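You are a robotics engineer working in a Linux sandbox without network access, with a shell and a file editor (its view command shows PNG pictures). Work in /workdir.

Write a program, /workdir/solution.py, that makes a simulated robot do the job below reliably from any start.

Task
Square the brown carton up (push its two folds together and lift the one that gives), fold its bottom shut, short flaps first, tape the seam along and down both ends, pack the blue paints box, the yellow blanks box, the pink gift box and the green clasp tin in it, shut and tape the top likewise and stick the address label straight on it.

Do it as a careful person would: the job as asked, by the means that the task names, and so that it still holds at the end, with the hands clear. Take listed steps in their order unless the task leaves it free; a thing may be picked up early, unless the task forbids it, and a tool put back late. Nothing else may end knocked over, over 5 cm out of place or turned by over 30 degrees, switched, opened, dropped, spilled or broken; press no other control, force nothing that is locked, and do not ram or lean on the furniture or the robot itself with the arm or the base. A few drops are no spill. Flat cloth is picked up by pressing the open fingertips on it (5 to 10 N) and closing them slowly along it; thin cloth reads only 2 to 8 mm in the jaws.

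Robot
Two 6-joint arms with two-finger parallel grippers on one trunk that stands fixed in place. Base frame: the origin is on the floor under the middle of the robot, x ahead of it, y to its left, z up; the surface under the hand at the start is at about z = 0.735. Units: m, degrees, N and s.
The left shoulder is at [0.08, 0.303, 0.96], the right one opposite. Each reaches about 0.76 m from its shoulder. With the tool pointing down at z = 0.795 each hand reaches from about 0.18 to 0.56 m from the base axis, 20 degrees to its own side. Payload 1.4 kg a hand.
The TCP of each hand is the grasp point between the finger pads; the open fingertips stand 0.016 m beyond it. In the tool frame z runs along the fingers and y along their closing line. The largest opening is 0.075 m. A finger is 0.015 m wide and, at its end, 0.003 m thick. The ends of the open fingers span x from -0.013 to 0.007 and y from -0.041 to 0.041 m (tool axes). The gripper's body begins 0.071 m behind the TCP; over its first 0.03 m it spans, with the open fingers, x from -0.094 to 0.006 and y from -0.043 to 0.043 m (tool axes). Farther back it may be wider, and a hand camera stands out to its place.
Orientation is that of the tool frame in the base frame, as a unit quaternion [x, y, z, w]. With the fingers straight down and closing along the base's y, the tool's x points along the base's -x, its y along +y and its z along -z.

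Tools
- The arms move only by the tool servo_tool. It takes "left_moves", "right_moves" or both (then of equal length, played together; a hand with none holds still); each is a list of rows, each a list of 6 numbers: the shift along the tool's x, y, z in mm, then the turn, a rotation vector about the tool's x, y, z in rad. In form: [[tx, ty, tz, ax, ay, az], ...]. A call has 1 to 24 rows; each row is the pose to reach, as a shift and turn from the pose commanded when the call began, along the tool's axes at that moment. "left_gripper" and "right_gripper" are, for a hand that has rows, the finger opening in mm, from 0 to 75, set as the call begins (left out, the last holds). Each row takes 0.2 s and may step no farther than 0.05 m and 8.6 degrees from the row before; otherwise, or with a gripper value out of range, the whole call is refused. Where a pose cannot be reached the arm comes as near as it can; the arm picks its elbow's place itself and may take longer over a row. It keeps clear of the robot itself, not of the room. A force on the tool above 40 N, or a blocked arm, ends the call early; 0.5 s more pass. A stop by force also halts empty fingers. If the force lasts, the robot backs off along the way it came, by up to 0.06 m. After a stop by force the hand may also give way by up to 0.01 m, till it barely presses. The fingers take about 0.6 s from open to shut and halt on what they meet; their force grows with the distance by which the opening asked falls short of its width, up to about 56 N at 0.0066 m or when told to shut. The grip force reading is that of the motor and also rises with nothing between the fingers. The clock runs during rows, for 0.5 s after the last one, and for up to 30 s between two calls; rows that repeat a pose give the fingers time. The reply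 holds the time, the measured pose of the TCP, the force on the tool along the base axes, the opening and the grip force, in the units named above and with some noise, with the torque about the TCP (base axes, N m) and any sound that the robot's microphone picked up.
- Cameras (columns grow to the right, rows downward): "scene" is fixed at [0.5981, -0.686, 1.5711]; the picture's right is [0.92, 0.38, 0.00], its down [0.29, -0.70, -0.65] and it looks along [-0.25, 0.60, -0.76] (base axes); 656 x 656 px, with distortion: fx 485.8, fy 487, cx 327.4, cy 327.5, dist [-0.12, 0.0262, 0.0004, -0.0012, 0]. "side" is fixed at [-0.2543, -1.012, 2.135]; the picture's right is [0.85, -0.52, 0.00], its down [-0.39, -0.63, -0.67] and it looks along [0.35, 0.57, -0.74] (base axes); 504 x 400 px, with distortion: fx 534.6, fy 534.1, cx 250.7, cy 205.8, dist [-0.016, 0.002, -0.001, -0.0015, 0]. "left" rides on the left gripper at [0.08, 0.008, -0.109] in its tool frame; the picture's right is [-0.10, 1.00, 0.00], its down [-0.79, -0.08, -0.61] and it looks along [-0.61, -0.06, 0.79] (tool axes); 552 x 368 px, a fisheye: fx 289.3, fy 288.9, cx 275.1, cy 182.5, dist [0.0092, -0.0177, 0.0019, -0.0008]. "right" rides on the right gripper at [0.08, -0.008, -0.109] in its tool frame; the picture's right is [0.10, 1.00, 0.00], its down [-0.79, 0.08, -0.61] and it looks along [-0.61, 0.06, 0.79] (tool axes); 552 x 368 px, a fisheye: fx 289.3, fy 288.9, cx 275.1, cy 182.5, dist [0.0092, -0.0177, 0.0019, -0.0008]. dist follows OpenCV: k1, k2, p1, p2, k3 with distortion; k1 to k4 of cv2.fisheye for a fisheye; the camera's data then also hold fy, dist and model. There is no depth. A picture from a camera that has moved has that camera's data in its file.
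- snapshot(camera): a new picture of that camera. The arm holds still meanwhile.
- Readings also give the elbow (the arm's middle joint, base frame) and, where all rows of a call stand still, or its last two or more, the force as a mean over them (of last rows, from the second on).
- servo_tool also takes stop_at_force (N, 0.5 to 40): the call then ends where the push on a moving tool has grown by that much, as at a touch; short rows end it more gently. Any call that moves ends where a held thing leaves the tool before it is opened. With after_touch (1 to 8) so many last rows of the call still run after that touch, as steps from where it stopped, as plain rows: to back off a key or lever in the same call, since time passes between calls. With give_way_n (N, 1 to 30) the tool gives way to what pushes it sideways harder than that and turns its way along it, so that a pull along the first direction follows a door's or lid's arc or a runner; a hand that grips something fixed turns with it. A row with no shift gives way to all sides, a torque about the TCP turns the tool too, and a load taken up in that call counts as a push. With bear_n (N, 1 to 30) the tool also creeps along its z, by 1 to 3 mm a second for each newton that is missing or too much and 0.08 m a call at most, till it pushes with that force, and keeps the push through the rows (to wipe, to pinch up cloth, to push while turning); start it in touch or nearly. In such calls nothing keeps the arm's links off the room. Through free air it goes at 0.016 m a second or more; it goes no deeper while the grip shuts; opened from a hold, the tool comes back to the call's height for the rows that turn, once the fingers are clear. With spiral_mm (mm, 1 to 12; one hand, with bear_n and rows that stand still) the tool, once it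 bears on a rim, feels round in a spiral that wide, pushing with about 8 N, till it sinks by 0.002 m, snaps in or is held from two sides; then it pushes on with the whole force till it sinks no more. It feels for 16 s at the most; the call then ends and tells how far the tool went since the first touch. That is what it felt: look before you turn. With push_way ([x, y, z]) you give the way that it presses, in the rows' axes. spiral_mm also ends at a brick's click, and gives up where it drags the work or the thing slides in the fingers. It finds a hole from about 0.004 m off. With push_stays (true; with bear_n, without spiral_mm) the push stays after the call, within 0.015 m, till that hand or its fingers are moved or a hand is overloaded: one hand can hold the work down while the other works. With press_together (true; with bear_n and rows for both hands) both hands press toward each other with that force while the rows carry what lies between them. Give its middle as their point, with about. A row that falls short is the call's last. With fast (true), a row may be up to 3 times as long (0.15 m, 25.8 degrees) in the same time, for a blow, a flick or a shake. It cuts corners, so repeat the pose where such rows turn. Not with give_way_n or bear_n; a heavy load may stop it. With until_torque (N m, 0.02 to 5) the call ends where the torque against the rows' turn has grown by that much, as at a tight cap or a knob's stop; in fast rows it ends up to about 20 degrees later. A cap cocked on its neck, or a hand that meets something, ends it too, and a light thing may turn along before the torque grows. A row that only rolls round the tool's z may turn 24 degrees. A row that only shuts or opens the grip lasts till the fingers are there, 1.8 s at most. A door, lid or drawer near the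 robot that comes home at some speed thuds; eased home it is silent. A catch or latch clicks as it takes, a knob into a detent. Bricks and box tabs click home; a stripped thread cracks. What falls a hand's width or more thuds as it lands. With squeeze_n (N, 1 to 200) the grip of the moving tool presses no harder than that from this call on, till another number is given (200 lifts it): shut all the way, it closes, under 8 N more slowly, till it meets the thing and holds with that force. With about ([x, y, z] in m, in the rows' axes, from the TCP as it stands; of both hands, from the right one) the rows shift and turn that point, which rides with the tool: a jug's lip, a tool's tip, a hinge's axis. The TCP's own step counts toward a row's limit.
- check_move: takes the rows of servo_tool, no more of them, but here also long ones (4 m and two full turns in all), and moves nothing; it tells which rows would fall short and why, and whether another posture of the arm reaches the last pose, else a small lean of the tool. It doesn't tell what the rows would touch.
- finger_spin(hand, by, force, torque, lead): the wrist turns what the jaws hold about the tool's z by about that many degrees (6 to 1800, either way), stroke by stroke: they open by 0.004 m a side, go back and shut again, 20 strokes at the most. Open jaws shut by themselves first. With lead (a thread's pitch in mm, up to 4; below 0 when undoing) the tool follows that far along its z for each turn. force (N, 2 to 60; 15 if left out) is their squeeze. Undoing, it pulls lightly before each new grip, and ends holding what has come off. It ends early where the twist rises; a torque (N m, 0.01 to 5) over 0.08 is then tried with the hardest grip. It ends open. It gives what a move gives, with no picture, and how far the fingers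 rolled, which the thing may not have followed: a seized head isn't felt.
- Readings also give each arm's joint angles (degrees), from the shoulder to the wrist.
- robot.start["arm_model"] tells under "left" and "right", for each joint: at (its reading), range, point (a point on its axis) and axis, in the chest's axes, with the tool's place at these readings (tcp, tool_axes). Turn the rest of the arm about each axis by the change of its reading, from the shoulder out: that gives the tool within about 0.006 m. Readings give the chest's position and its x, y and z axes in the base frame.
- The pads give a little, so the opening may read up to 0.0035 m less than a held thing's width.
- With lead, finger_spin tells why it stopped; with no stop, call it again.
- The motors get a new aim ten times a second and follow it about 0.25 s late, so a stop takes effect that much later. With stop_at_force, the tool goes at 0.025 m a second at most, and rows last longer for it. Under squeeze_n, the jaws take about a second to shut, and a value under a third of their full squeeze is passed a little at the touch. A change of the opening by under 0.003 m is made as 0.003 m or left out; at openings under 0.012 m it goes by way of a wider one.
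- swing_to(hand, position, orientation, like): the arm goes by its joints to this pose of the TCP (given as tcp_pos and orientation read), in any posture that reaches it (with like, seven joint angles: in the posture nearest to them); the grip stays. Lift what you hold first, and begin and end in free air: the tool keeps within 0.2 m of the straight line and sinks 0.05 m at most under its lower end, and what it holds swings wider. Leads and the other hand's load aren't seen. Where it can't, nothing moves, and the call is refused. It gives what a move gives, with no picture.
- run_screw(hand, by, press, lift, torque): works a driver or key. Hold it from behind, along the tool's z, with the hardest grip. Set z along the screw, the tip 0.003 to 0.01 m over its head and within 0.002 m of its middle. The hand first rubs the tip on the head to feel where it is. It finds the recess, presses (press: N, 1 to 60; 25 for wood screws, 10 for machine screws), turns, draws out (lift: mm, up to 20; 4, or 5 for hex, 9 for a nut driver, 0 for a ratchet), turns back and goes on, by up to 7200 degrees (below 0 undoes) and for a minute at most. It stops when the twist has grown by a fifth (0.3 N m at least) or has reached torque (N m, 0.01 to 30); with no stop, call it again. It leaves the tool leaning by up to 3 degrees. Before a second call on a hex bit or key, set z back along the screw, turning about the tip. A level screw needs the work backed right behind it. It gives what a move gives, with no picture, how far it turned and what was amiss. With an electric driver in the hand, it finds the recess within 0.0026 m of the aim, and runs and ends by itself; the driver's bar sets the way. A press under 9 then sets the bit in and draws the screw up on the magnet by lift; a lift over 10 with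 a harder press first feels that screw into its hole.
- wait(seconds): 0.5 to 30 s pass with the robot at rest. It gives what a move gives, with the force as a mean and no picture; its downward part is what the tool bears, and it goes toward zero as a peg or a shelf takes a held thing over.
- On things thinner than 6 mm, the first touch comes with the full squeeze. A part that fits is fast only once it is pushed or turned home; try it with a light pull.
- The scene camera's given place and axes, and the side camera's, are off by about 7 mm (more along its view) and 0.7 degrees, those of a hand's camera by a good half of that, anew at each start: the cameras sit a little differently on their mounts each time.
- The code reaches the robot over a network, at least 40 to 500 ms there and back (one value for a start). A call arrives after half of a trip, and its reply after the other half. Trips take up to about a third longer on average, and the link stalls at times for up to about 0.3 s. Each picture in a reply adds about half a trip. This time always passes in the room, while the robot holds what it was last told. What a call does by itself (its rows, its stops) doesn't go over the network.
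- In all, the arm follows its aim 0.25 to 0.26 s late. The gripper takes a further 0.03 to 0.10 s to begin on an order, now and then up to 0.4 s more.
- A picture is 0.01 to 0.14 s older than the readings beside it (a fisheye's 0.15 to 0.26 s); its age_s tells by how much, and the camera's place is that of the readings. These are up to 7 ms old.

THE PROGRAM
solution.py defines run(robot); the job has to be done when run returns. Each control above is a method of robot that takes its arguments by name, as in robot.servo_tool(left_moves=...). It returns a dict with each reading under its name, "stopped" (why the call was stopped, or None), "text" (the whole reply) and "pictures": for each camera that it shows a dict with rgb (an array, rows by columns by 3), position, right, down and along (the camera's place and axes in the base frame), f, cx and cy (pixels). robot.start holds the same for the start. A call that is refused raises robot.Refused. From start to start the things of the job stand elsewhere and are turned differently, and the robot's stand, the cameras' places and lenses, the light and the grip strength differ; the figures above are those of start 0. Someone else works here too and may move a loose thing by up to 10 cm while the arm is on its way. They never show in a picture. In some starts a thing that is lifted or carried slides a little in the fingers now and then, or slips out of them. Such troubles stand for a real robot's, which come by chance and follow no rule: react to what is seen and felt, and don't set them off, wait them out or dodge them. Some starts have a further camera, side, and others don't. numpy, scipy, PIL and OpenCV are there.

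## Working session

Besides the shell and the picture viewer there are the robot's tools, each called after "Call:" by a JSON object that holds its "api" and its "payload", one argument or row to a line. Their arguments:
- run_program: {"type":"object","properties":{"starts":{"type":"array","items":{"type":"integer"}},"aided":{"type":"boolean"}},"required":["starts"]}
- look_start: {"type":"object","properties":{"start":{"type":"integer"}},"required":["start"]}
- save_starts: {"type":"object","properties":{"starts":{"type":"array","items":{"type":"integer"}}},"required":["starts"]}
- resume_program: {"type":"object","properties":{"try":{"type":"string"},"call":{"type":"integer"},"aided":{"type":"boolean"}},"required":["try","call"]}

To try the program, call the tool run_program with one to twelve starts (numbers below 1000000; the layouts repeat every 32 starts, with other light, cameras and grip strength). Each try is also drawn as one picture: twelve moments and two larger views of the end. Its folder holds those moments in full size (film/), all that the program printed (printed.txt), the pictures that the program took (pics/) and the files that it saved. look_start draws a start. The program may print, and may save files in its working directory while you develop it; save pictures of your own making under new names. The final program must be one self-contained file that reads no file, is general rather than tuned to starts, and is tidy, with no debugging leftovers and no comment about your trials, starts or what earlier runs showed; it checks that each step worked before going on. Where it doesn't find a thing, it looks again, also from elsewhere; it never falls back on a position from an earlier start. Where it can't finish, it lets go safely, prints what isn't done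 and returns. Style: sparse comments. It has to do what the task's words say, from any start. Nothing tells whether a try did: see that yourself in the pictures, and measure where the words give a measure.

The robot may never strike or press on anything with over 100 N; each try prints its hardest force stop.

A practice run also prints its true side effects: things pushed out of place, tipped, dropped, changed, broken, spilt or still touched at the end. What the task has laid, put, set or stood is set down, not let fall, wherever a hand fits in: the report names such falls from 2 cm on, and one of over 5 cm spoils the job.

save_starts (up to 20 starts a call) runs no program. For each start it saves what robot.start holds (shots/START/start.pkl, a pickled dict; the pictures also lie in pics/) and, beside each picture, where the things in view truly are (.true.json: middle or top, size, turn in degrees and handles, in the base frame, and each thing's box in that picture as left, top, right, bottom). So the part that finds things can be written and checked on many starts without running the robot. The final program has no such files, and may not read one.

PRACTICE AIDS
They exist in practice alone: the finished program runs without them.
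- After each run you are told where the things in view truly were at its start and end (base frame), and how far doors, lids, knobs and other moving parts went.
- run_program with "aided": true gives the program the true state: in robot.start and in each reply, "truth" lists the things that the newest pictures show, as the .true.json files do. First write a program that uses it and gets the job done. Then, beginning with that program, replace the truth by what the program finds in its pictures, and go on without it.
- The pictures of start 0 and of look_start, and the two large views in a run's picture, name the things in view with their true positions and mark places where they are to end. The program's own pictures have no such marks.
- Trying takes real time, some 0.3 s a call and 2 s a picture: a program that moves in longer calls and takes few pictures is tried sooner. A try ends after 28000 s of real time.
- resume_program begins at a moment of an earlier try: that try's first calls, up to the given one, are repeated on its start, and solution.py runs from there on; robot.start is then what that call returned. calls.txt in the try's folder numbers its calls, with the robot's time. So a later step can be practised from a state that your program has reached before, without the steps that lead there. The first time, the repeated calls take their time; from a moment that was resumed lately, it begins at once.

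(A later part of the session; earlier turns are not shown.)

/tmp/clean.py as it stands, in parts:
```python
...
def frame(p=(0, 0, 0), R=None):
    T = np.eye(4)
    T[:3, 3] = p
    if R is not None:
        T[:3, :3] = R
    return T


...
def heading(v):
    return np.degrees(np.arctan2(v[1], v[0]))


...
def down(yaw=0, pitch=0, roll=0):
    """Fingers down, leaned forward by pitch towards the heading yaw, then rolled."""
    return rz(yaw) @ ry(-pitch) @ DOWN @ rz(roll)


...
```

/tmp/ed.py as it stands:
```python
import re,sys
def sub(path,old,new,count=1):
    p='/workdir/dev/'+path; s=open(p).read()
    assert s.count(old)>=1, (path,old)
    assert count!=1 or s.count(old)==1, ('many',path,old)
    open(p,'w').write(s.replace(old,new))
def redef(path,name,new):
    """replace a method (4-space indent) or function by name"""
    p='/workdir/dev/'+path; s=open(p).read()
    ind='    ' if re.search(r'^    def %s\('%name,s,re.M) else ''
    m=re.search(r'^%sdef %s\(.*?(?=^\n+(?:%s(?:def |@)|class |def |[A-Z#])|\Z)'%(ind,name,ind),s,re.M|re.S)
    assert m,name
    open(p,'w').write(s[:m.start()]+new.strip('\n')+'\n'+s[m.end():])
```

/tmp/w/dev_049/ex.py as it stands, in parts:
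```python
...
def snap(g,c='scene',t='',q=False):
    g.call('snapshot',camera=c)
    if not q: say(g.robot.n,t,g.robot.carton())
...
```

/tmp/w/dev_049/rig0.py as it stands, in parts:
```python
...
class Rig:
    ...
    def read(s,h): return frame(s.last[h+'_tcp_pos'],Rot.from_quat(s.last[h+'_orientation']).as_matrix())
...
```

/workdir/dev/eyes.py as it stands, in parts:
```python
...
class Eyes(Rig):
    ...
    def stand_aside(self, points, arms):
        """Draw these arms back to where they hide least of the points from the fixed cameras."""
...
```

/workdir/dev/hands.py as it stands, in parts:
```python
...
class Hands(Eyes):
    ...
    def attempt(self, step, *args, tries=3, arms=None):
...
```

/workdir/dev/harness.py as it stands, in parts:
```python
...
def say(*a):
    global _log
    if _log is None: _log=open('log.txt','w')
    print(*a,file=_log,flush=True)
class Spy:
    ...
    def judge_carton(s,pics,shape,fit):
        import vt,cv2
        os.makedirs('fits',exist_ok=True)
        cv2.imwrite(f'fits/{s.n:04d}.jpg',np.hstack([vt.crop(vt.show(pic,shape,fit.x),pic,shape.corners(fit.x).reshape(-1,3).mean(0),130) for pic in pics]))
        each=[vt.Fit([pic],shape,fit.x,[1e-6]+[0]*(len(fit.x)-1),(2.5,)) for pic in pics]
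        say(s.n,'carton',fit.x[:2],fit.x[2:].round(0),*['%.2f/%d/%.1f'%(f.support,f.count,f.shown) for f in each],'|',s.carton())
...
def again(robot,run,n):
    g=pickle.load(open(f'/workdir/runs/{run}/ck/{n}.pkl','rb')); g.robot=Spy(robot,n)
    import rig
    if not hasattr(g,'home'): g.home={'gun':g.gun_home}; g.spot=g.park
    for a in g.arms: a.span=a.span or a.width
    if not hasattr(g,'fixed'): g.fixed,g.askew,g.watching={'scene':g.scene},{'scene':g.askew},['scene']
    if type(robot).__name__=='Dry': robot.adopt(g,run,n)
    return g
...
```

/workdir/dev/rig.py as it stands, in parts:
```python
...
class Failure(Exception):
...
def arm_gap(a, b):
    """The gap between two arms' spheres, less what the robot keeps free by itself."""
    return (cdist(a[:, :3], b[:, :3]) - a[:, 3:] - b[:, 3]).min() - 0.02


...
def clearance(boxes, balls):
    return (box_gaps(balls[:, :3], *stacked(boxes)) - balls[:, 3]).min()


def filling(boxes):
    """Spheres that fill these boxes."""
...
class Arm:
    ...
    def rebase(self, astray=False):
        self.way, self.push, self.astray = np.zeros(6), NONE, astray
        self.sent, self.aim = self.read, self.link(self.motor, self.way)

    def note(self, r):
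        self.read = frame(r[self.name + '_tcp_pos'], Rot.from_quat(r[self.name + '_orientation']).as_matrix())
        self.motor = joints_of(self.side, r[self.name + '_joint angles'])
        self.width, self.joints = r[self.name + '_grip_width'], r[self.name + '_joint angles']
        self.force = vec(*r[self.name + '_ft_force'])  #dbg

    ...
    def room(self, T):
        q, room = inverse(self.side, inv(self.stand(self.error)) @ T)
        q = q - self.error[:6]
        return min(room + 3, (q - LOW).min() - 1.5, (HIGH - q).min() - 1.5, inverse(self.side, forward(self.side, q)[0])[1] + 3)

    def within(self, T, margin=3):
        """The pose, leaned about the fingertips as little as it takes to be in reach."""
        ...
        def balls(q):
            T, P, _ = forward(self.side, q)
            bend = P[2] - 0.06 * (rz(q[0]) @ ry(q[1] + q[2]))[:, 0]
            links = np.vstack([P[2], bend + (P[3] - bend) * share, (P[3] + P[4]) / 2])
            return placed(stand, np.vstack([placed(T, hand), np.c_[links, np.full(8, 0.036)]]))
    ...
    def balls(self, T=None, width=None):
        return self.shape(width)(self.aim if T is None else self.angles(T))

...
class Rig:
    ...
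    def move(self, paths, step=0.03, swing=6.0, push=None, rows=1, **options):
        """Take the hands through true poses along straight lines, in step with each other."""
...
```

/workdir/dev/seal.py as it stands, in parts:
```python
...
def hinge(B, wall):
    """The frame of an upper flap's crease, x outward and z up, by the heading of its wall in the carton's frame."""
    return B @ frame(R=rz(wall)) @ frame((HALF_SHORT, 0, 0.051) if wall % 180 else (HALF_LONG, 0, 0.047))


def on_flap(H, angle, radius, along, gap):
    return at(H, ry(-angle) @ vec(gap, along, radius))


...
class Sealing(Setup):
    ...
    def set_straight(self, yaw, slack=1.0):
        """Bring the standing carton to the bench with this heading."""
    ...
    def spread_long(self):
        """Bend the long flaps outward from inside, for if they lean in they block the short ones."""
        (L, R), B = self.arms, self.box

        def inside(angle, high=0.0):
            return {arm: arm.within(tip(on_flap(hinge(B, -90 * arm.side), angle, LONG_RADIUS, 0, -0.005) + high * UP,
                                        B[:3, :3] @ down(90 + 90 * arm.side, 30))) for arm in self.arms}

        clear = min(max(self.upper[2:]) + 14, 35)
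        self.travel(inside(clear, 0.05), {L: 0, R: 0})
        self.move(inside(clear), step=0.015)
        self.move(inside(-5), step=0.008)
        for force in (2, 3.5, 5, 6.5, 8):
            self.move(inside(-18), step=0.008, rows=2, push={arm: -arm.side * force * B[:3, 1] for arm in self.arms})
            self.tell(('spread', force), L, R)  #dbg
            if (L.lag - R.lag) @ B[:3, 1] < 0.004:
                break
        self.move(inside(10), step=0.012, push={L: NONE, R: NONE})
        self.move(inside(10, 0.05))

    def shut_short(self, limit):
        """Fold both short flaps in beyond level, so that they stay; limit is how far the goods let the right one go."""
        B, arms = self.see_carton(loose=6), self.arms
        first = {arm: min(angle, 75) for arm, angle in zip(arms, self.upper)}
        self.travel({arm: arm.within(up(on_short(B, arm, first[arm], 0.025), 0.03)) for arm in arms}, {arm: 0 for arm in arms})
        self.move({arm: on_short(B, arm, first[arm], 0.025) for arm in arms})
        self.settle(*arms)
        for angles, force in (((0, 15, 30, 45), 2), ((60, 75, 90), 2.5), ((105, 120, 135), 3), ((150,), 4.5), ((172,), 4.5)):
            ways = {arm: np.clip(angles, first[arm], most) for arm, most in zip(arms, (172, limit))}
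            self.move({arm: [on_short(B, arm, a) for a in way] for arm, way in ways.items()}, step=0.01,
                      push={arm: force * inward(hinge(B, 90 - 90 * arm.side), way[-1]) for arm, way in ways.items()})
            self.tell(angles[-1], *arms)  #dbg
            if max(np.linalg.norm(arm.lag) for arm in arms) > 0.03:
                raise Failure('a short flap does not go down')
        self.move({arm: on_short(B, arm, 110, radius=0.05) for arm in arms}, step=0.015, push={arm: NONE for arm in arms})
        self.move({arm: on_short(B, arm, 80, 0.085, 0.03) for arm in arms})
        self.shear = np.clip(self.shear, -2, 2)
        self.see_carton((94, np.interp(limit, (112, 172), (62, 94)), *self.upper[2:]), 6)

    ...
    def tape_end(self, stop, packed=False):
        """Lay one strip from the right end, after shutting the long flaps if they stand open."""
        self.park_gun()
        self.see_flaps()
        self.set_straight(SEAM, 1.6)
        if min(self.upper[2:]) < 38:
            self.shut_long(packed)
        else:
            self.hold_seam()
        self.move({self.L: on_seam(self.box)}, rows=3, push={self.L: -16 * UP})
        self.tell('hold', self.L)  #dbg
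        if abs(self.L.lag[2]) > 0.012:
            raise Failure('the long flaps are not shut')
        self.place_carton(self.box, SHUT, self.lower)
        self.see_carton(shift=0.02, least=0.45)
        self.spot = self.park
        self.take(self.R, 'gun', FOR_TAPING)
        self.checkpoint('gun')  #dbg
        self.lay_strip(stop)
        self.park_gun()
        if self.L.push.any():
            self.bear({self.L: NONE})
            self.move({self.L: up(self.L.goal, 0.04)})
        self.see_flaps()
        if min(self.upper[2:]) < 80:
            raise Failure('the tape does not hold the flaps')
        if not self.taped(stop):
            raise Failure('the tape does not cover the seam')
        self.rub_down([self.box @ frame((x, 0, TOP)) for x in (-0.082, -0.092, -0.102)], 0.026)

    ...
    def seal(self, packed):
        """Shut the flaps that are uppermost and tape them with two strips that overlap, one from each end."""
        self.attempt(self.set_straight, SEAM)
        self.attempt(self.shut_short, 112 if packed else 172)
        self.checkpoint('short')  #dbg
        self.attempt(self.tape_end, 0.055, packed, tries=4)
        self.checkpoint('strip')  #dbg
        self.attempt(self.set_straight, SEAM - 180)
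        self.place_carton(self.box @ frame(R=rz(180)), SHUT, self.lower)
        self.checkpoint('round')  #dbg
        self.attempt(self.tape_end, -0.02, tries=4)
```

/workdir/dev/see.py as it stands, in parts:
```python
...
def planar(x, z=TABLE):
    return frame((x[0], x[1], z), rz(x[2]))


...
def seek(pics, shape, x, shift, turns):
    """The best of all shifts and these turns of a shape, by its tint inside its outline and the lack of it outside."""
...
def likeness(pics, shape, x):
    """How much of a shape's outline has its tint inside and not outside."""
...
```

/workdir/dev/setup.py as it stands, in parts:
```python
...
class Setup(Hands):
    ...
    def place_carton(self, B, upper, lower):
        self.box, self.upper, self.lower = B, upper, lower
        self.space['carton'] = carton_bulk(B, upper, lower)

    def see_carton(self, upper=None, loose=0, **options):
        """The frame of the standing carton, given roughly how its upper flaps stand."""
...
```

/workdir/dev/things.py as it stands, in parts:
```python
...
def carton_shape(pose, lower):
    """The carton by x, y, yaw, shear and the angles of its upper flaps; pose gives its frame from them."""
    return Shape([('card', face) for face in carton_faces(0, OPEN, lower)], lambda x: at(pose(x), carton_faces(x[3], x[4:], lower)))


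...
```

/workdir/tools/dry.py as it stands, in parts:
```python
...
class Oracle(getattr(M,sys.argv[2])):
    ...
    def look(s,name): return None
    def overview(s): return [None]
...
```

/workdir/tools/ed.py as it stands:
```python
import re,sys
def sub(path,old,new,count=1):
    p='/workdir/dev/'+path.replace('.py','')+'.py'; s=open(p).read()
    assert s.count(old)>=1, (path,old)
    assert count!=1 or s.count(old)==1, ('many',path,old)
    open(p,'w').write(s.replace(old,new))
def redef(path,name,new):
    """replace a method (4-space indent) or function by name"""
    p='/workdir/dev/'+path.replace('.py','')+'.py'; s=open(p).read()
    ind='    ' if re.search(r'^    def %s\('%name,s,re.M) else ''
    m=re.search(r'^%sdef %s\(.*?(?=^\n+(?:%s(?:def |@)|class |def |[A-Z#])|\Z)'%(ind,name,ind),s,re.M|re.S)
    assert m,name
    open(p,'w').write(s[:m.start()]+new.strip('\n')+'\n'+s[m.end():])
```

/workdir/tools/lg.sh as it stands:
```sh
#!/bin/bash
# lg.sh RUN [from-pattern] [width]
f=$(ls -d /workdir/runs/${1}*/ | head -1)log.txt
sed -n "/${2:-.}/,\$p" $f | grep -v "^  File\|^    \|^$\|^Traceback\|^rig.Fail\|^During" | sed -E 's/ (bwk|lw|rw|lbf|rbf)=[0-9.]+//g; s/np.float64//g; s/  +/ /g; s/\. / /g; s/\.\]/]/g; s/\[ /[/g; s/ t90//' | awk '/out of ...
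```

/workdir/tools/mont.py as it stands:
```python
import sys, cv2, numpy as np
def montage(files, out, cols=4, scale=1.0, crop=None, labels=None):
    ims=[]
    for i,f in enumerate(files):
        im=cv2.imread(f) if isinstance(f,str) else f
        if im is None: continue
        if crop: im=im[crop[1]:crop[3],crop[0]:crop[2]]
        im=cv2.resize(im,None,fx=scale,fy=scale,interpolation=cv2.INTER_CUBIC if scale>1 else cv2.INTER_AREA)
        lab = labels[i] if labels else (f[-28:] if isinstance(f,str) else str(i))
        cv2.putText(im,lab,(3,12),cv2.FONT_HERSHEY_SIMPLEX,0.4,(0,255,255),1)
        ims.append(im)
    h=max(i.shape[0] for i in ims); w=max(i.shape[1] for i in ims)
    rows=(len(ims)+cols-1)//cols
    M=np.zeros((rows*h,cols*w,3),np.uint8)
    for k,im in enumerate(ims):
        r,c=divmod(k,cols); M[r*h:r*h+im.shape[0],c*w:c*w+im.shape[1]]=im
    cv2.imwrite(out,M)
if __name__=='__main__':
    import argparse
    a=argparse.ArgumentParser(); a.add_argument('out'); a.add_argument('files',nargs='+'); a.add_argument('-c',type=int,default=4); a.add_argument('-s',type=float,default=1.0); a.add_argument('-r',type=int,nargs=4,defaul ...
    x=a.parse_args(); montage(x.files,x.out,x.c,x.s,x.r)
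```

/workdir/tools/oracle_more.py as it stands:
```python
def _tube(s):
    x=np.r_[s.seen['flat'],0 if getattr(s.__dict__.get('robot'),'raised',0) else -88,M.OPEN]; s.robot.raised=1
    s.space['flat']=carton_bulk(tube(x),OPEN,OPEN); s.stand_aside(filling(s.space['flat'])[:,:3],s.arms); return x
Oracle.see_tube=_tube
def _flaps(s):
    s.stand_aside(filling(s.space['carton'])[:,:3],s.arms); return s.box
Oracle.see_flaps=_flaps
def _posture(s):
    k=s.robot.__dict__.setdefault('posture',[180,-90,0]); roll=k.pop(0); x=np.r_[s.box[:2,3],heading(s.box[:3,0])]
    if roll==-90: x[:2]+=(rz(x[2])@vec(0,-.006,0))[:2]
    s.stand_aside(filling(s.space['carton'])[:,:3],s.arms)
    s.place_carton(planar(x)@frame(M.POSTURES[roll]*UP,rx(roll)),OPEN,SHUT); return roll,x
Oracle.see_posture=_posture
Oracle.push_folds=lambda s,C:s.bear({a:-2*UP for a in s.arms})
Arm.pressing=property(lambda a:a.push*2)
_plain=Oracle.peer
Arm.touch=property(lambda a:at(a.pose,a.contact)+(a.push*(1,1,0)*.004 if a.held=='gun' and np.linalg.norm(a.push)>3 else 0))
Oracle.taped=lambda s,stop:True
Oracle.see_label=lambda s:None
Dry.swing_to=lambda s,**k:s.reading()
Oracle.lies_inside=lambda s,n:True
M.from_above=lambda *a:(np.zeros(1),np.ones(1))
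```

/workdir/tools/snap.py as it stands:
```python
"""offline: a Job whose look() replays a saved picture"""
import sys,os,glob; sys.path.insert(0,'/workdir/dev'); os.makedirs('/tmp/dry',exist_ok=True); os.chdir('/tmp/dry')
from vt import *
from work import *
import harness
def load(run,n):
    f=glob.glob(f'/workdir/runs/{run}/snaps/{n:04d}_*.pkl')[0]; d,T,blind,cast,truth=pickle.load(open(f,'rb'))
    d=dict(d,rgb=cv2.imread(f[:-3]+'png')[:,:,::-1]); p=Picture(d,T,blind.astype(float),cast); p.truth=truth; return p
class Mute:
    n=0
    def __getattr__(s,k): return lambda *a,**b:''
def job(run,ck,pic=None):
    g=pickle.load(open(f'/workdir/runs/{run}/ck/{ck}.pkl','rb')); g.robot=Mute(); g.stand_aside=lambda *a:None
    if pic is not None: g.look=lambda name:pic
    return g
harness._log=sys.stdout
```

```bash
cd /workdir && cat > /tmp/e.py <<'EOF'
exec(open('/workdir/tools/ed.py').read())
redef('seal','see_flaps','''
    def see_flaps(self, trust=1.0):
        """Find the standing carton and tell whether its long flaps are shut; trust weighs the angles that are expected."""
        self.stand_aside(filling(self.space['carton'])[:, :3], [arm for arm in self.arms if not arm.push.any()])
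        pics, high, fits = self.overview(), self.box[2, 3], []
        shape = carton_shape(lambda x: planar(x, high), self.lower)
        for near, far in itertools.product(*[(45, 90) if angle > 80 else (0, 45) for angle in self.upper[2:]]):
            x = np.r_[self.box[:2, 3], heading(self.box[:3, 0]), self.shear, self.upper[:2], near, far]
            x = seek(pics, shape, x, 0.06 / trust, range(-18, 19, 6))
            for k in (6, 7):
                angles = (90,) if x[k] == 90 else x[k] + np.arange(-20, 21, 8)
                x = max((np.r_[x[:k], angle, x[k + 1:]] for angle in angles), key=lambda x: likeness(pics, shape, x))
            fits.append(Fit(pics, shape, x, (0.03, 0.03, 10, 2, 5, 5, 5, 5), (9, 6, 4, 3, 2.5)))
        fit = max(fits, key=lambda fit: fit.support + (fit.count - trust * np.abs(fit.x[4:] - self.upper).sum()) / 2000)
        say('  flaps', *['%d,%d:%.2f/%d' % (*f.x[6:], f.support, f.count) for f in fits]); self.robot.judge_carton(pics, shape, fit)  #dbg
        if fit.support < 0.45:
            raise Failure('the carton is not as it should be')
        self.shear = fit.x[3]
        self.place_carton(planar(fit.x, high), fit.x[4:], self.lower)
        return min(self.upper[2:]) > 78
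''')
sub('seal',"""        if abs(self.L.lag[2]) > 0.012:
            raise Failure('the long flaps are not shut')
        self.place_carton(self.box, SHUT, self.lower)
        self.see_carton(shift=0.02, least=0.45)
""","""        self.place_carton(self.box, SHUT, self.lower)
        if abs(self.L.lag[2]) > 0.012 or not self.see_flaps(2.5):
            raise Failure('the long flaps are not shut')
        self.see_carton(SHUT, shift=0.02, least=0.45)
""")
sub('seal',"""        self.see_flaps()
        if min(self.upper[2:]) < 80:
            raise""","""        if not self.see_flaps():
            raise""")
sub('seal',"down(90 + 90 * arm.side, 30))) for","down(90 + 90 * arm.side, 45))) for")
sub('seal',"(L, R), B = self.arms, self.box\n\n        def inside","(L, R), B = self.arms, self.set_straight(SEAM)\n\n        def inside")
sub('seal',"        B, arms = self.see_carton(loose=6), self.arms\n","        self.spread_long()\n        B, arms = self.see_carton(loose=6), self.arms\n")
sub('seal',"        self.attempt(self.set_straight, SEAM)\n        self.attempt(self.shut_short, 112 if packed else 172)","        self.attempt(self.shut_short, 112 if packed else 172, tries=4)")
sub('seal',"clear = min(max(self.upper[2:]) + 14, 35)","clear = np.clip(max(self.upper[2:]) + 20, 22, 40)")
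sub('seal',"""        self.move(inside(10), step=0.012, push={L: NONE, R: NONE})
        self.move(inside(10, 0.05))""","""        self.move(inside(10), step=0.012, push={L: NONE, R: NONE})
        self.move(inside(10, 0.05))
        self.place_carton(B, (*self.upper[:2], -2, -2), self.lower)""")
EOF
python3 /tmp/e.py; cat > /tmp/t.py <<'EOF'
exec(open('/workdir/tools/snap.py').read())
g=job('075_start102',489)
for high in (0.053,0.127):
  for bx in (0.43,0.48):
    B=frame((bx,0,TABLE+high),rz(112)); g.place_carton(B,OPEN,SHUT if high<0.1 else OPEN)
    for lean,yawoff in ((30,0),(45,0),(55,0),(45,-15),(45,15)):
        o=[]
        for angle,h in ((25,0.05),(25,0),(-10,0)):
            P={arm: arm.within(tip(on_flap(hinge(B, -90 * arm.side), angle, LONG_RADIUS, 0, -0.005) + h * UP, B[:3, :3] @ down(90 + 90 * arm.side+yawoff, lean))) for arm in g.arms}
            o.append('%.3f %.0f %.0f c%.3f'%(arm_gap(*[a.balls(P[a],0) for a in g.arms]),*[a.room(P[a]) for a in g.arms],min(clearance(g.space['carton'],a.balls(P[a],0)[8:]) for a in g.arms)))
        print(high,bx,lean,yawoff,' | '.join(o))
EOF
python3 /tmp/t.py
```

```text
0.053 0.43 30 0 -0.026 33 10 c0.047 | -0.026 44 21 c0.017 | 0.037 37 24 c-0.001
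0.053 0.43 45 0 -0.008 58 14 c0.042 | -0.008 58 25 c0.013 | 0.045 56 28 c-0.005
0.053 0.43 55 0 0.032 51 15 c0.032 | 0.032 51 25 c0.011 | 0.069 49 27 c-0.005
0.053 0.43 45 -15 0.013 44 35 c0.039 | 0.013 49 41 c0.005 | 0.064 46 41 c-0.004
0.053 0.43 45 15 -0.010 66 6 c0.043 | -0.022 66 7 c0.015 | 0.031 67 7 c-0.006
0.053 0.48 30 0 -0.022 13 5 c0.046 | -0.026 34 11 c0.017 | 0.037 8 16 c-0.001
0.053 0.48 45 0 -0.003 51 8 c0.041 | -0.008 56 13 c0.013 | 0.045 54 18 c-0.005
0.053 0.48 55 0 0.035 50 8 c0.031 | 0.032 50 13 c0.011 | 0.069 48 18 c-0.005
0.053 0.48 45 -15 0.013 34 26 c0.039 | 0.013 45 37 c0.005 | 0.064 29 40 c-0.004
0.053 0.48 45 15 0.002 61 5 c0.041 | -0.010 68 5 c0.015 | 0.044 65 5 c-0.006
0.127 0.43 30 0 -0.011 12 8 c0.044 | -0.026 27 4 c0.017 | 0.037 18 8 c-0.001
0.127 0.43 45 0 0.003 41 6 c0.040 | -0.008 52 9 c0.013 | 0.045 46 12 c-0.005
0.127 0.43 55 0 0.040 52 7 c0.029 | 0.032 52 10 c0.011 | 0.069 49 13 c-0.005
0.127 0.43 45 -15 0.013 26 18 c0.039 | 0.013 38 29 c0.005 | 0.064 30 31 c-0.004
0.127 0.43 45 15 0.016 49 8 c0.039 | -0.004 61 5 c0.015 | 0.051 56 4 c-0.006
0.127 0.48 30 0 -0.016 15 4 c0.043 | -0.019 15 5 c0.013 | 0.030 18 4 c-0.002
0.127 0.48 45 0 0.014 32 7 c0.038 | 0.003 45 8 c0.009 | 0.052 32 7 c-0.006
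0.127 0.48 55 0 0.047 50 6 c0.027 | 0.039 50 7 c0.006 | 0.075 48 6 c-0.006
0.127 0.48 45 -15 0.015 13 8 c0.039 | 0.013 27 21 c0.005 | 0.063 10 24 c-0.004
0.127 0.48 45 15 0.022 44 3 c0.039 | 0.009 55 5 c0.011 | 0.062 49 4 c-0.006
```

```bash
cd /workdir && sed -i 's/down(90 + 90 \* arm.side, 45))) for/down(85 + 90 * arm.side, 55))) for/' dev/seal.py && cat > solution.py <<'EOF'
import sys; sys.path.insert(0,'/workdir/dev')
from work import *
from harness import *
@guarded
def run(robot):
    g=again(robot,'075_start102',167)
    g.robot.peeking=1
    g.attempt(g.tape_end, 0.055, False, tries=2)
EOF
```

```text
(no output)
```

Call:
{"api": "resume_program", "payload": {
  "try": "075_start102",
  "call": 167,
  "aided": true
}}

```text
start 102: the program ran to its end; ended at 461 s after 142 calls; force stops 0; side effects: none; picture: runs/079_start102/film.png
truly, at the start (base frame, m): blue paints box middle [0.506, 0.427, 0.754], turned 167.0 degrees; brown carton inside top [0.489, 0.224, 0.813], turned -83.0 degrees; yellow blanks box middle [0.409, 0.4, 0.752], turned -86.0 degrees; pink gift box middle [0.446, 0.547, 0.749], turned 120.0 degrees; green clasp tin middle [0.581, -0.476, 0.752], turned 93.0 degrees; address label middle [0.62, 0.466, 0.81], turned -98.0 degrees; brown carton back bottom flap middle [0.463, 0.069, 0.746], turned to 0.0 degrees (shut 90.0, open 0.0); brown carton right bottom flap middle [0.471, 0.035, 0.739], turned to -0.0 degrees (shut 90.0, open 0.0); brown carton front bottom flap middle [0.445, 0.218, 0.737], turned to 0.0 degrees (shut 90.0, open 0.0); brown carton back wall middle [0.551, 0.08, 0.746], turned to 178.0 degrees (shut 90.0, open 0.0); brown carton right wall middle [0.556, 0.045, 0.739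], turned to 2.0 degrees (shut 90.0, open 0.0); brown carton left bottom flap middle [0.444, 0.253, 0.743], turned to 0.0 degrees (shut 90.0, open 0.0); brown carton left wall middle [0.529, 0.264, 0.743], turned to 2.0 degrees (shut 90.0, open 0.0); brown carton right top flap middle [0.64, 0.056, 0.739], turned to -0.0 degrees (shut 90.0, open 0.0); brown carton back top flap middle [0.639, 0.091, 0.746], turned to 0.0 degrees (shut 90.0, open 0.0)
truly, at the end (base frame, m): brown carton middle [0.51, 0.046, 0.861], turned 116.0 degrees; blue paints box middle [0.506, 0.427, 0.754], turned 167.0 degrees; brown carton inside top [0.441, 0.012, 0.906], turned 116.0 degrees; yellow blanks box middle [0.409, 0.4, 0.752], turned -86.0 degrees; pink gift box middle [0.446, 0.547, 0.749], turned 120.0 degrees; green clasp tin middle [0.581, -0.476, 0.752], turned 93.0 degrees; address label middle [0.62, 0.466, 0.81], turned -98.0 degrees; brown carton left bottom flap middle [0.474, -0.055, 0.907], turned to 92.1 degrees (shut 90.0, open 0.0); brown carton left wall middle [0.491, -0.089, 0.861], turned to 90.6 degrees (shut 90.0, open 0.0); brown carton back bottom flap middle [0.407, -0.006, 0.912], turned to 90.4 degrees (shut 90.0, open 0.0); brown carton front bottom flap middle [0.476, 0.029, 0.913], turned to 89.4 degrees (shut 90.0, open 0.0); brown carton back wall middle [0.373, -0.023, 0.861], turned to 89.4 degrees (shut 90.0, open 0.0); brown carton right bottom flap middle [0.41, 0.078, 0.907], turned to 91.5 degrees (shut 90.0, open 0.0); brown carton left top flap middle [0.49, -0.089, 0.777], turned to 0.9 degrees (shut 90.0, open 0.0); brown carton back top flap middle [0.374, -0.023, 0.773], turned to 1.6 degrees (shut 90.0, open 0.0); brown carton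 front top flap middle [0.509, 0.045, 0.773], turned to 1.7 degrees (shut 90.0, open 0.0)
truly, parts that move: brown carton back bottom flap turns from 90 (shut) to 0 (open) degrees: 0 at the start, -15.3 to 90.5 on the way, 90.4 at the end; brown carton right bottom flap turns from 90 (shut) to 0 (open) degrees: -0 at the start, -0 to 172 on the way, 91.5 at the end; brown carton front bottom flap turns from 90 (shut) to 0 (open) degrees: 0 at the start, 0 to 90.4 on the way, 89.4 at the end; brown carton back wall turns from 90 (shut) to 0 (open) degrees: 178 at the start, 45 to 178 on the way, 89.4 at the end; brown carton right wall turns from 90 (shut) to 0 (open) degrees: 2 at the start, 2 to 135 on the way, 90.6 at the end; brown carton left bottom flap turns from 90 (shut) to 0 (open) degrees: 0 at the start, 0 to 172 on the way, 92.1 at the end; brown carton left wall turns from 90 (shut) to 0 (open) degrees: 2 at the start, 2 to 135 on the way, 90.6 at the end; brown carton right top flap turns from 90 (shut) to 0 (open) degrees: -0 at the start, -0 to -0 on the way, -0 at the end
```

```bash
cd /workdir && tools/lg.sh 079_start102 . 170 36
```

```text
 flaps -4,0:0.73/155 -3,64:0.76/149 51,-1:0.71/139 51,49:0.59/106
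171 carton [0.431 0 ] [114 0 90 91 -5 -1] 0.13/7/0.3 0.94/149/1.0 | C[0.505, 0.035, 0.861] y113 bbfk=-4.8
173 carton [0.431 0.001] [114 1 90 91 -5 -1] 0.11/6/0.3 0.96/154/1.0 | C[0.505, 0.035, 0.861] y113 bbfk=-4.8
175 carton [0.431 0.001] [114 1 90 91 -5 -1] 0.13/7/0.3 0.94/150/1.0 | C[0.505, 0.035, 0.861] y113 bbfk=-4.8
181 pinch l lag [2 2 -0] P [0 -1 -1] r lag [-0 1 1] P [1 0 -1] C[0.507, 0.036, 0.861] y114 bbfk=-4.8
184 (4, 14, 84) r lag [7 9 22] P [3 1 -1] l lag [3 1 -0] P [-4 -1 -1] C[0.51, 0.037, 0.861] y115 t88 bbfk=10.1 fbf=2.6
186 ((3.0), 18, 36) r lag [-11 -2 -19] P [3 0 -0] l lag [10 3 -0] P [-5 -0 -0] C[0.519, 0.041, 0.862] y116 t89 bbfk=11.5 fbf=3.4
188 ((4.5), 24, 62) r lag [-3 6 7] P [8 3 -2] l lag [10 3 -0] P [-7 -1 -0] C[0.519, 0.041, 0.862] y116 t89 bbfk=19.5 fbf=3.5
190 ((5.7), 34, 64) r lag [0 9 7] P [5 1 -3] l lag [9 3 -1] P [-7 -1 -0] C[0.519, 0.041, 0.862] y116 t89 bbfk=28.1 fbf=3.2
192 ((6.2), 43, 62) r lag [0 9 8] P [5 1 -5] l lag [9 3 -1] P [-7 -1 -0] C[0.519, 0.041, 0.861] y116 bbfk=37.5
194 ((6.9), 51, 62) r lag [2 11 9] P [4 0 -7] l lag [9 3 -1] P [-6 -1 -0] C[0.519, 0.041, 0.861] y116 bbfk=47.3
196 ((7.7), 60, 62) r lag [4 11 9] P [2 -1 -7] l lag [9 3 -1] P [-5 -0 -0] C[0.519, 0.041, 0.861] y116 bbfk=57.7
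198 ((8.4), 71, 59) r lag [2 9 5] P [0 -1 -7] l lag [7 3 -1] P [-4 -0 -0] C[0.517, 0.04, 0.861] y116 bbfk=72.5 btfk=3.2
200 ((8.7), 87, 56) r lag [4 2 1] P [-1 -1 -6] l lag [7 2 -1] P [-3 0 -0] C[0.516, 0.039, 0.861] y116 bbfk=90.3 btfk=3.6
202 flat r lag [-3 -4 -2] P [1 1 -12] l lag [8 3 -0] P [-2 0 -1] C[0.516, 0.039, 0.861] y116 bbfk=90.3 btfk=3.6
204 twist l lag [4 7 -1] P [-2 -1 -1] C[0.509, 0.044, 0.861] y116 bbfk=90.4 btfk=5.8 fbf=39
208 carton [0.443 0.005] [113 -4 89 90 90 27] 0.88/38/0.3 0.75/80/0.8 | C[0.509, 0.044, 0.861] y116 bbfk=90.4 btfk=6.3 fbf=26.4
209 (3, 40, 63) l lag [3 1 7] P [-1 -3 -4] r lag [-1 -3 -1] P [2 2 -12] C[0.508, 0.044, 0.861] y116 bbfk=90.4 btfk=6.9 fbf=36.8
211 ((3.5), 47, 58) l lag [7 1 8] P [-1 -2 -5] r lag [-0 -4 -1] P [2 1 -12] C[0.507, 0.043, 0.861] y116 bbfk=90.4 btfk=7.2 fbf=44.1
213 ((4.5), 52, 58) l lag [9 0 10] P [-2 -2 -6] r lag [2 -2 -0] P [1 1 -12] C[0.507, 0.043, 0.861] y116 bbfk=90.4 btfk=7.2 fbf=48
215 ((5.8), 58, 59) l lag [8 -1 11] P [-2 -2 -7] r lag [2 -2 -0] P [2 1 -12] C[0.507, 0.043, 0.861] y116 bbfk=90.4 btfk=7.2 fbf=55.2
217 ((7.1), 63, 59) l lag [7 -1 11] P [-1 -2 -9] r lag [2 -2 -1] P [1 1 -12] C[0.507, 0.043, 0.861] y116 bbfk=90.4 btfk=7.2 fbf=63.8
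219 ((8.3), 77, 60) l lag [2 -1 3] P [-2 -1 -8] r lag [1 -2 -1] P [1 1 -12] C[0.507, 0.043, 0.861] y116 bbfk=90.4 btfk=7.6 fbf=86.2
221 flat l lag [-2 -3 4] P [2 -0 -14] r lag [1 -3 -2] P [-1 0 -12] C[0.508, 0.044, 0.861] y116 bbfk=90.5 btfk=6.5 fbf=90.4
226 hold l lag [3 -8 1] P [1 1 -15] C[0.509, 0.044, 0.861] y116 bbfk=90.5 btfk=5.4 fbf=89.9
 flaps 66,64:0.77/112 66,90:0.75/110 86,62:0.81/123 87,92:0.79/121
231 carton [0.438 0.002] [117 -2 90 90 87 92] 0.85/28/0.2 0.78/92/0.9 | C[0.51, 0.045, 0.861] y116 bbfk=90.5 btfk=5.3 fbf=89.7
233 carton [0.438 0.002] [117 -2 90 90 90 90] 0.91/30/0.2 0.76/90/0.9 | bbfk=90.5 btfk=5.3 fbf=89.7
238 saw gun [0.399 -0.444 -95.51 ] 0.89/107 err [-7.8 -6.8 -0.5]
243 took gun 0.0217 [0.002 -0 -0 ]
== checkpoint 244 gun
247 roll [-153.75 -45 112 0 0 ] at [-147 4 -53] P [-1.3 1.2 1.7] TRUE [-150 -1 -50] tilt 114
249 roll [-123.75 -45 112 1 0 ] at [-123 -3 -40] P [0.7 0.3 -0.2] TRUE [-125 -5 -38] tilt 113
251 roll [-115.75 -45 112 1 0 ] at [-122 -4 -40] P [1.5 0 -0.2] TRUE [-126 -5 -39] tilt 111
253 roll [-129.75 -56 112 0 0 ] at [-132 2 -57] P [1.1 -1.9 -1.6] TRUE [-134 -1 -55] tilt 113
255 roll [-123.75 -52 112 2 0 ] at [-124 -4 -44] P [2.2 -0.1 -1 ] TRUE [-125 -6 -41] tilt 114
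```

```bash
cd /workdir && cat > solution.py <<'EOF'
import sys; sys.path.insert(0,'/workdir/dev')
from work import *
from harness import *
@guarded
def run(robot):
    g=again(robot,'075_start102',167); g.robot.n=208
    for a in g.arms: a.note(robot.start); a.rebase()
    g.look('left'); g.look('right')
EOF
```

```text
(no output)
```

Call:
{"api": "resume_program", "payload": {
  "try": "075_start102",
  "call": 208
}}

```text
start 102: the program ran to its end; ended at 341 s after 2 calls; force stops 0; side effects: order is still touched; order right bottom is still touched; order front bottom is still touched; picture: runs/080_start102/film.png
truly, at the start (base frame, m): blue paints box middle [0.506, 0.427, 0.754], turned 167.0 degrees; brown carton inside top [0.489, 0.224, 0.813], turned -83.0 degrees; yellow blanks box middle [0.409, 0.4, 0.752], turned -86.0 degrees; pink gift box middle [0.446, 0.547, 0.749], turned 120.0 degrees; green clasp tin middle [0.581, -0.476, 0.752], turned 93.0 degrees; address label middle [0.62, 0.466, 0.81], turned -98.0 degrees; brown carton back bottom flap middle [0.463, 0.069, 0.746], turned to 0.0 degrees (shut 90.0, open 0.0); brown carton right bottom flap middle [0.471, 0.035, 0.739], turned to -0.0 degrees (shut 90.0, open 0.0); brown carton front bottom flap middle [0.445, 0.218, 0.737], turned to 0.0 degrees (shut 90.0, open 0.0); brown carton back wall middle [0.551, 0.08, 0.746], turned to 178.0 degrees (shut 90.0, open 0.0); brown carton right wall middle [0.556, 0.045, 0.739], turned to 2.0 degrees (shut 90.0, open 0.0); brown carton left bottom flap middle [0.444, 0.253, 0.743], turned to 0.0 degrees (shut 90.0, open 0.0); brown carton left wall middle [0.529, 0.264, 0.743], turned to 2.0 degrees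 (shut 90.0, open 0.0); brown carton right top flap middle [0.64, 0.056, 0.739], turned to -0.0 degrees (shut 90.0, open 0.0); brown carton back top flap middle [0.639, 0.091, 0.746], turned to 0.0 degrees (shut 90.0, open 0.0)
truly, at the end (base frame, m): brown carton middle [0.488, 0.035, 0.861], turned 117.0 degrees; blue paints box middle [0.506, 0.427, 0.754], turned 167.0 degrees; yellow blanks box middle [0.409, 0.4, 0.752], turned -86.0 degrees; pink gift box middle [0.446, 0.547, 0.749], turned 120.0 degrees; green clasp tin middle [0.581, -0.476, 0.752], turned 93.0 degrees; address label middle [0.62, 0.466, 0.81], turned -98.0 degrees; brown carton right bottom flap middle [0.389, 0.064, 0.904], turned to 95.2 degrees (shut 90.0, open 0.0); brown carton front bottom flap middle [0.473, 0.027, 0.946], turned to 25.7 degrees (shut 90.0, open 0.0); brown carton right wall middle [0.37, 0.097, 0.86], turned to 92.2 degrees (shut 90.0, open 0.0); brown carton back bottom flap middle [0.381, -0.026, 0.934], turned to 53.3 degrees (shut 90.0, open 0.0); brown carton left bottom flap middle [0.453, -0.069, 0.906], turned to 91.9 degrees (shut 90.0, open 0.0); brown carton back wall middle [0.354, -0.04, 0.86], turned to 87.8 degrees (shut 90.0, open 0.0); brown carton left wall middle [0.472, -0.102, 0.861], turned to 92.2 degrees (shut 90.0, open 0.0); brown carton right top flap middle [0.371, 0.098, 0.776], turned to -0.0 degrees (shut 90.0, open 0.0); brown carton front top flap middle [0.492, 0.037, 0.773], turned to -5.6 degrees (shut 90.0, open 0.0); brown carton back top flap middle [0.362, -0.036, 0.772], turned to 12.5 degrees (shut 90.0, open 0.0)
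truly, parts that move: brown carton back bottom flap turns from 90 (shut) to 0 (open) degrees: 0 at the start, -4.8 to 90.4 on the way, 53.3 at the end; brown carton right bottom flap turns from 90 (shut) to 0 (open) degrees: -0 at the start, -0 to 95.2 on the way, 95.2 at the end; brown carton front bottom flap turns from 90 (shut) to 0 (open) degrees: 0 at the start, 0 to 51.4 on the way, 25.7 at the end; brown carton back wall turns from 90 (shut) to 0 (open) degrees: 178 at the start, 87.8 to 178 on the way, 87.8 at the end; brown carton right wall turns from 90 (shut) to 0 (open) degrees: 2 at the start, 2 to 92.2 on the way, 92.2 at the end; brown carton left bottom flap turns from 90 (shut) to 0 (open) degrees: 0 at the start, 0 to 92 on the way, 91.9 at the end; brown carton left wall turns from 90 (shut) to 0 (open) degrees: 2 at the start, 2 to 92.2 on the way, 92.2 at the end; brown carton right top flap turns from 90 (shut) to 0 (open) degrees: -0 at the start, -0 to -0 on the way, -0 at the end
```

Call:
{"api": "resume_program", "payload": {
  "try": "079_start102",
  "call": 227
}}

```text
start 102: the program ran to its end; ended at 344 s after 2 calls; force stops 0; side effects: order back bottom is still touched; order front bottom is still touched; picture: runs/081_start102/film.png
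truly, at the start (base frame, m): blue paints box middle [0.506, 0.427, 0.754], turned 167.0 degrees; brown carton inside top [0.489, 0.224, 0.813], turned -83.0 degrees; yellow blanks box middle [0.409, 0.4, 0.752], turned -86.0 degrees; pink gift box middle [0.446, 0.547, 0.749], turned 120.0 degrees; green clasp tin middle [0.581, -0.476, 0.752], turned 93.0 degrees; address label middle [0.62, 0.466, 0.81], turned -98.0 degrees; brown carton back bottom flap middle [0.463, 0.069, 0.746], turned to 0.0 degrees (shut 90.0, open 0.0); brown carton right bottom flap middle [0.471, 0.035, 0.739], turned to -0.0 degrees (shut 90.0, open 0.0); brown carton front bottom flap middle [0.445, 0.218, 0.737], turned to 0.0 degrees (shut 90.0, open 0.0); brown carton back wall middle [0.551, 0.08, 0.746], turned to 178.0 degrees (shut 90.0, open 0.0); brown carton right wall middle [0.556, 0.045, 0.739], turned to 2.0 degrees (shut 90.0, open 0.0); brown carton left bottom flap middle [0.444, 0.253, 0.743], turned to 0.0 degrees (shut 90.0, open 0.0); brown carton left wall middle [0.529, 0.264, 0.743], turned to 2.0 degrees (shut 90.0, open 0.0); brown carton right top flap middle [0.64, 0.056, 0.739], turned to -0.0 degrees (shut 90.0, open 0.0); brown carton back top flap middle [0.639, 0.091, 0.746], turned to 0.0 degrees (shut 90.0, open 0.0)
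truly, at the end (base frame, m): brown carton middle [0.509, 0.044, 0.861], turned 116.0 degrees; blue paints box middle [0.506, 0.427, 0.754], turned 167.0 degrees; brown carton inside top [0.44, 0.011, 0.906], turned 116.0 degrees; yellow blanks box middle [0.409, 0.4, 0.752], turned -86.0 degrees; pink gift box middle [0.446, 0.547, 0.749], turned 120.0 degrees; green clasp tin middle [0.581, -0.476, 0.752], turned 93.0 degrees; address label middle [0.62, 0.466, 0.81], turned -98.0 degrees; brown carton right bottom flap middle [0.409, 0.076, 0.906], turned to 92.9 degrees (shut 90.0, open 0.0); brown carton front bottom flap middle [0.475, 0.028, 0.912], turned to 89.9 degrees (shut 90.0, open 0.0); brown carton right wall middle [0.392, 0.11, 0.861], turned to 90.7 degrees (shut 90.0, open 0.0); brown carton back bottom flap middle [0.407, -0.008, 0.912], turned to 90.5 degrees (shut 90.0, open 0.0); brown carton left bottom flap middle [0.473, -0.057, 0.905], turned to 94.1 degrees (shut 90.0, open 0.0); brown carton back wall middle [0.372, -0.025, 0.861], turned to 89.3 degrees (shut 90.0, open 0.0); brown carton right top flap middle [0.392, 0.11, 0.776], turned to -0.0 degrees (shut 90.0, open 0.0); brown carton left wall middle [0.49, -0.091, 0.861], turned to 90.7 degrees (shut 90.0, open 0.0); brown carton front top flap middle [0.509, 0.044, 0.773], turned to 1.2 degrees (shut 90.0, open 0.0)
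truly, parts that move: brown carton back bottom flap turns from 90 (shut) to 0 (open) degrees: 0 at the start, -4.8 to 90.5 on the way, 90.5 at the end; brown carton right bottom flap turns from 90 (shut) to 0 (open) degrees: -0 at the start, -0 to 92.9 on the way, 92.9 at the end; brown carton front bottom flap turns from 90 (shut) to 0 (open) degrees: 0 at the start, 0 to 90.4 on the way, 89.9 at the end; brown carton back wall turns from 90 (shut) to 0 (open) degrees: 178 at the start, 89.3 to 178 on the way, 89.3 at the end; brown carton right wall turns from 90 (shut) to 0 (open) degrees: 2 at the start, 2 to 90.7 on the way, 90.7 at the end; brown carton left bottom flap turns from 90 (shut) to 0 (open) degrees: 0 at the start, 0 to 94.1 on the way, 94.1 at the end; brown carton left wall turns from 90 (shut) to 0 (open) degrees: 2 at the start, 2 to 90.7 on the way, 90.7 at the end; brown carton right top flap turns from 90 (shut) to 0 (open) degrees: -0 at the start, -0 to -0 on the way, -0 at the end
```

```bash
cd /workdir && python3 tools/mont.py /tmp/m.png runs/080_start102/snaps/*.png runs/081_start102/snaps/*.png -c 2 -s 1.2
```

```text
(no output)
```

View /tmp/m.png

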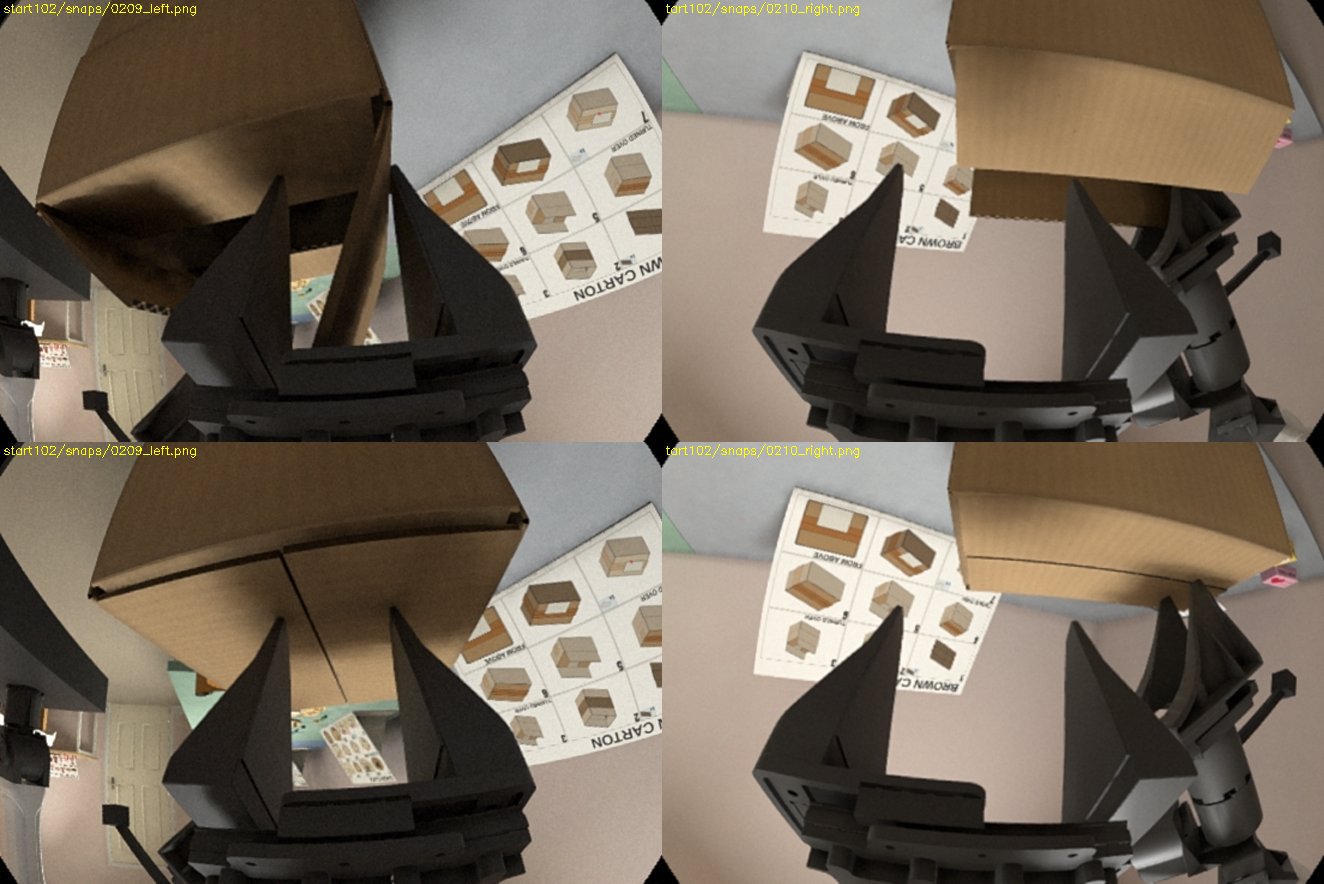

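```bash
cd /workdir && cat > /tmp/t.py <<'EOF'
exec(open('/workdir/tools/snap.py').read())
harness._log=open('/dev/null','w')
high=TABLE+0.127
shape=carton_shape(lambda x: planar(x,high),OPEN)
for run,v in (('080_start102',[0.44,0.001,113,-2]),('081_start102',[0.443,0.005,113,-2])):
  for n in (209,210):
    pics=[load(run,n)]; o=[]
    for near,far in ((90,90),(53,90),(90,53),(90,25),(53,53),(53,25)):
        x=seek(pics,shape,np.r_[v,90,90,near,far],0.03,range(-8,9,4))
        f=Fit(pics,shape,x,(0.03,0.03,10,2,0,0,3*(near<90),3*(far<90)),(14,9,6,4,3,2.5))
        o.append('%.2f/%d L%.0f'%(f.support,f.count,likeness(pics,shape,f.x)))
    print(run,n,' | '.join(o))
EOF
python3 /tmp/t.py 2>&1 | cut -c1-170 | head -60
```

```text
080_start102 209 0.47/45 L7 | 0.73/61 L23 | 0.39/39 L-16 | 0.41/55 L3 | 0.45/45 L-15 | 0.57/70 L18
080_start102 210 0.40/31 L7 | 0.84/62 L28 | 0.57/51 L17 | 0.49/42 L18 | 0.60/43 L21 | 0.82/62 L38
081_start102 209 0.75/56 L22 | 0.53/46 L10 | 0.57/59 L13 | 0.66/46 L18 | 0.49/56 L6 | 0.43/34 L6
081_start102 210 0.73/57 L26 | 0.48/31 L6 | 0.45/37 L7 | 0.47/36 L8 | 0.34/22 L-2 | 0.33/21 L1
```

```bash
cd /workdir && cat > /tmp/e.py <<'EOF'
exec(open('/workdir/tools/ed.py').read())
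redef('seal','see_flaps','''
    def flap_fits(self, pics, shift, reaches=(9, 6, 4, 3, 2.5)):
        """The standing carton with each long flap as it was or sprung back; in the last fit they are folded farthest."""
        shape, fits = carton_shape(lambda x: planar(x, self.box[2, 3]), self.lower), []
        for near, far in itertools.product(*[(45, 90) if angle > 80 else (0, 45) for angle in self.upper[2:]]):
            x = np.r_[self.box[:2, 3], heading(self.box[:3, 0]), self.shear, self.upper[:2], near, far]
            x = seek(pics, shape, x, shift, np.arange(-3, 4) * shift * 100)
            for k in (6, 7):
                angles = (90,) if x[k] == 90 else x[k] + np.arange(-20, 21, 8)
                x = max((np.r_[x[:k], angle, x[k + 1:]] for angle in angles), key=lambda x: likeness(pics, shape, x))
            fits.append(Fit(pics, shape, x, (0.03, 0.03, 10, 2, 5, 5, 5, 5), reaches))
        say('  flaps', *['%d,%d:%.2f/%d' % (*f.x[6:], f.support, f.count) for f in fits])  #dbg
        return fits

    def see_flaps(self):
        """Find the standing carton and tell whether its long flaps stay shut."""
        self.stand_aside(filling(self.space['carton'])[:, :3], self.arms)
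        x = max(self.flap_fits(self.overview(), 0.06), key=lambda fit: fit.support + (fit.count - np.abs(fit.x[4:] - self.upper).sum()) / 2000).x
        self.place_carton(planar(x, self.box[2, 3]), x[4:], self.lower)
        self.see_carton(loose=5)
        return min(self.upper[2:]) > 80

    def held_shut(self):
        """Whether the hands' cameras show both long flaps lying flat."""
        supports = sum(vec(*(fit.support for fit in self.flap_fits([self.look(arm.name)], 0.03, (14, 9, 6, 4, 3, 2.5)))) for arm in self.arms)
        return supports[-1] > supports.max() - 0.18
''')
sub('seal',"""        if abs(self.L.lag[2]) > 0.012 or not self.see_flaps(2.5):""","""        if abs(self.L.lag[2]) > 0.012 or not (shut or self.held_shut()):""")
sub('seal',"""        self.see_flaps()
        self.set_straight(SEAM, 1.6)""","""        shut = self.see_flaps()
        self.set_straight(SEAM, 1.6)""")
sub('seal',"self.see_carton(SHUT, shift=0.02, least=0.45)","self.see_carton(shift=0.02, least=0.45)")
EOF
python3 /tmp/e.py; cat > /tmp/t.py <<'EOF'
exec(open('/workdir/tools/snap.py').read())
for run,v in (('080_start102',[0.44,0.001,113]),('081_start102',[0.443,0.005,113])):
    g=job('075_start102',167); g.look=lambda name: load(run,209+(name=='right')); g.place_carton(planar(v,TABLE+0.127),SHUT,OPEN); t=time.time()
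    print(g.held_shut(),time.time()-t)
    g.look=lambda name: load('075_start210',809); print(g.held_shut())
EOF
python3 /tmp/t.py; grep -n "see_flaps\|def \|class " tools/oracle_more.py | head -30
```

```text
  flaps 53,34:0.56/66 53,89:0.73/61 90,41:0.26/26 90,91:0.30/27
  flaps 59,32:0.80/61 59,90:0.84/62 89,31:0.50/42 89,90:0.39/31
False 1.4179446697235107
  flaps 25,25:0.67/8 25,90:0.67/8 90,25:0.67/8 90,90:0.67/8
  flaps 25,25:0.67/8 25,90:0.67/8 90,25:0.67/8 90,90:0.67/8
True
  flaps 42,46:0.54/61 57,93:0.89/67 92,27:0.69/47 92,92:0.88/66
  flaps 49,25:0.37/23 67,90:0.52/32 95,25:0.55/43 94,90:0.68/54
True 1.3394701480865479
  flaps 25,25:0.75/9 25,90:0.75/9 90,25:0.75/9 90,90:0.75/9
  flaps 25,25:0.75/9 25,90:0.75/9 90,25:0.75/9 90,90:0.75/9
True
1:def _tube(s):
5:def _flaps(s):
7:Oracle.see_flaps=_flaps
8:def _posture(s):
```

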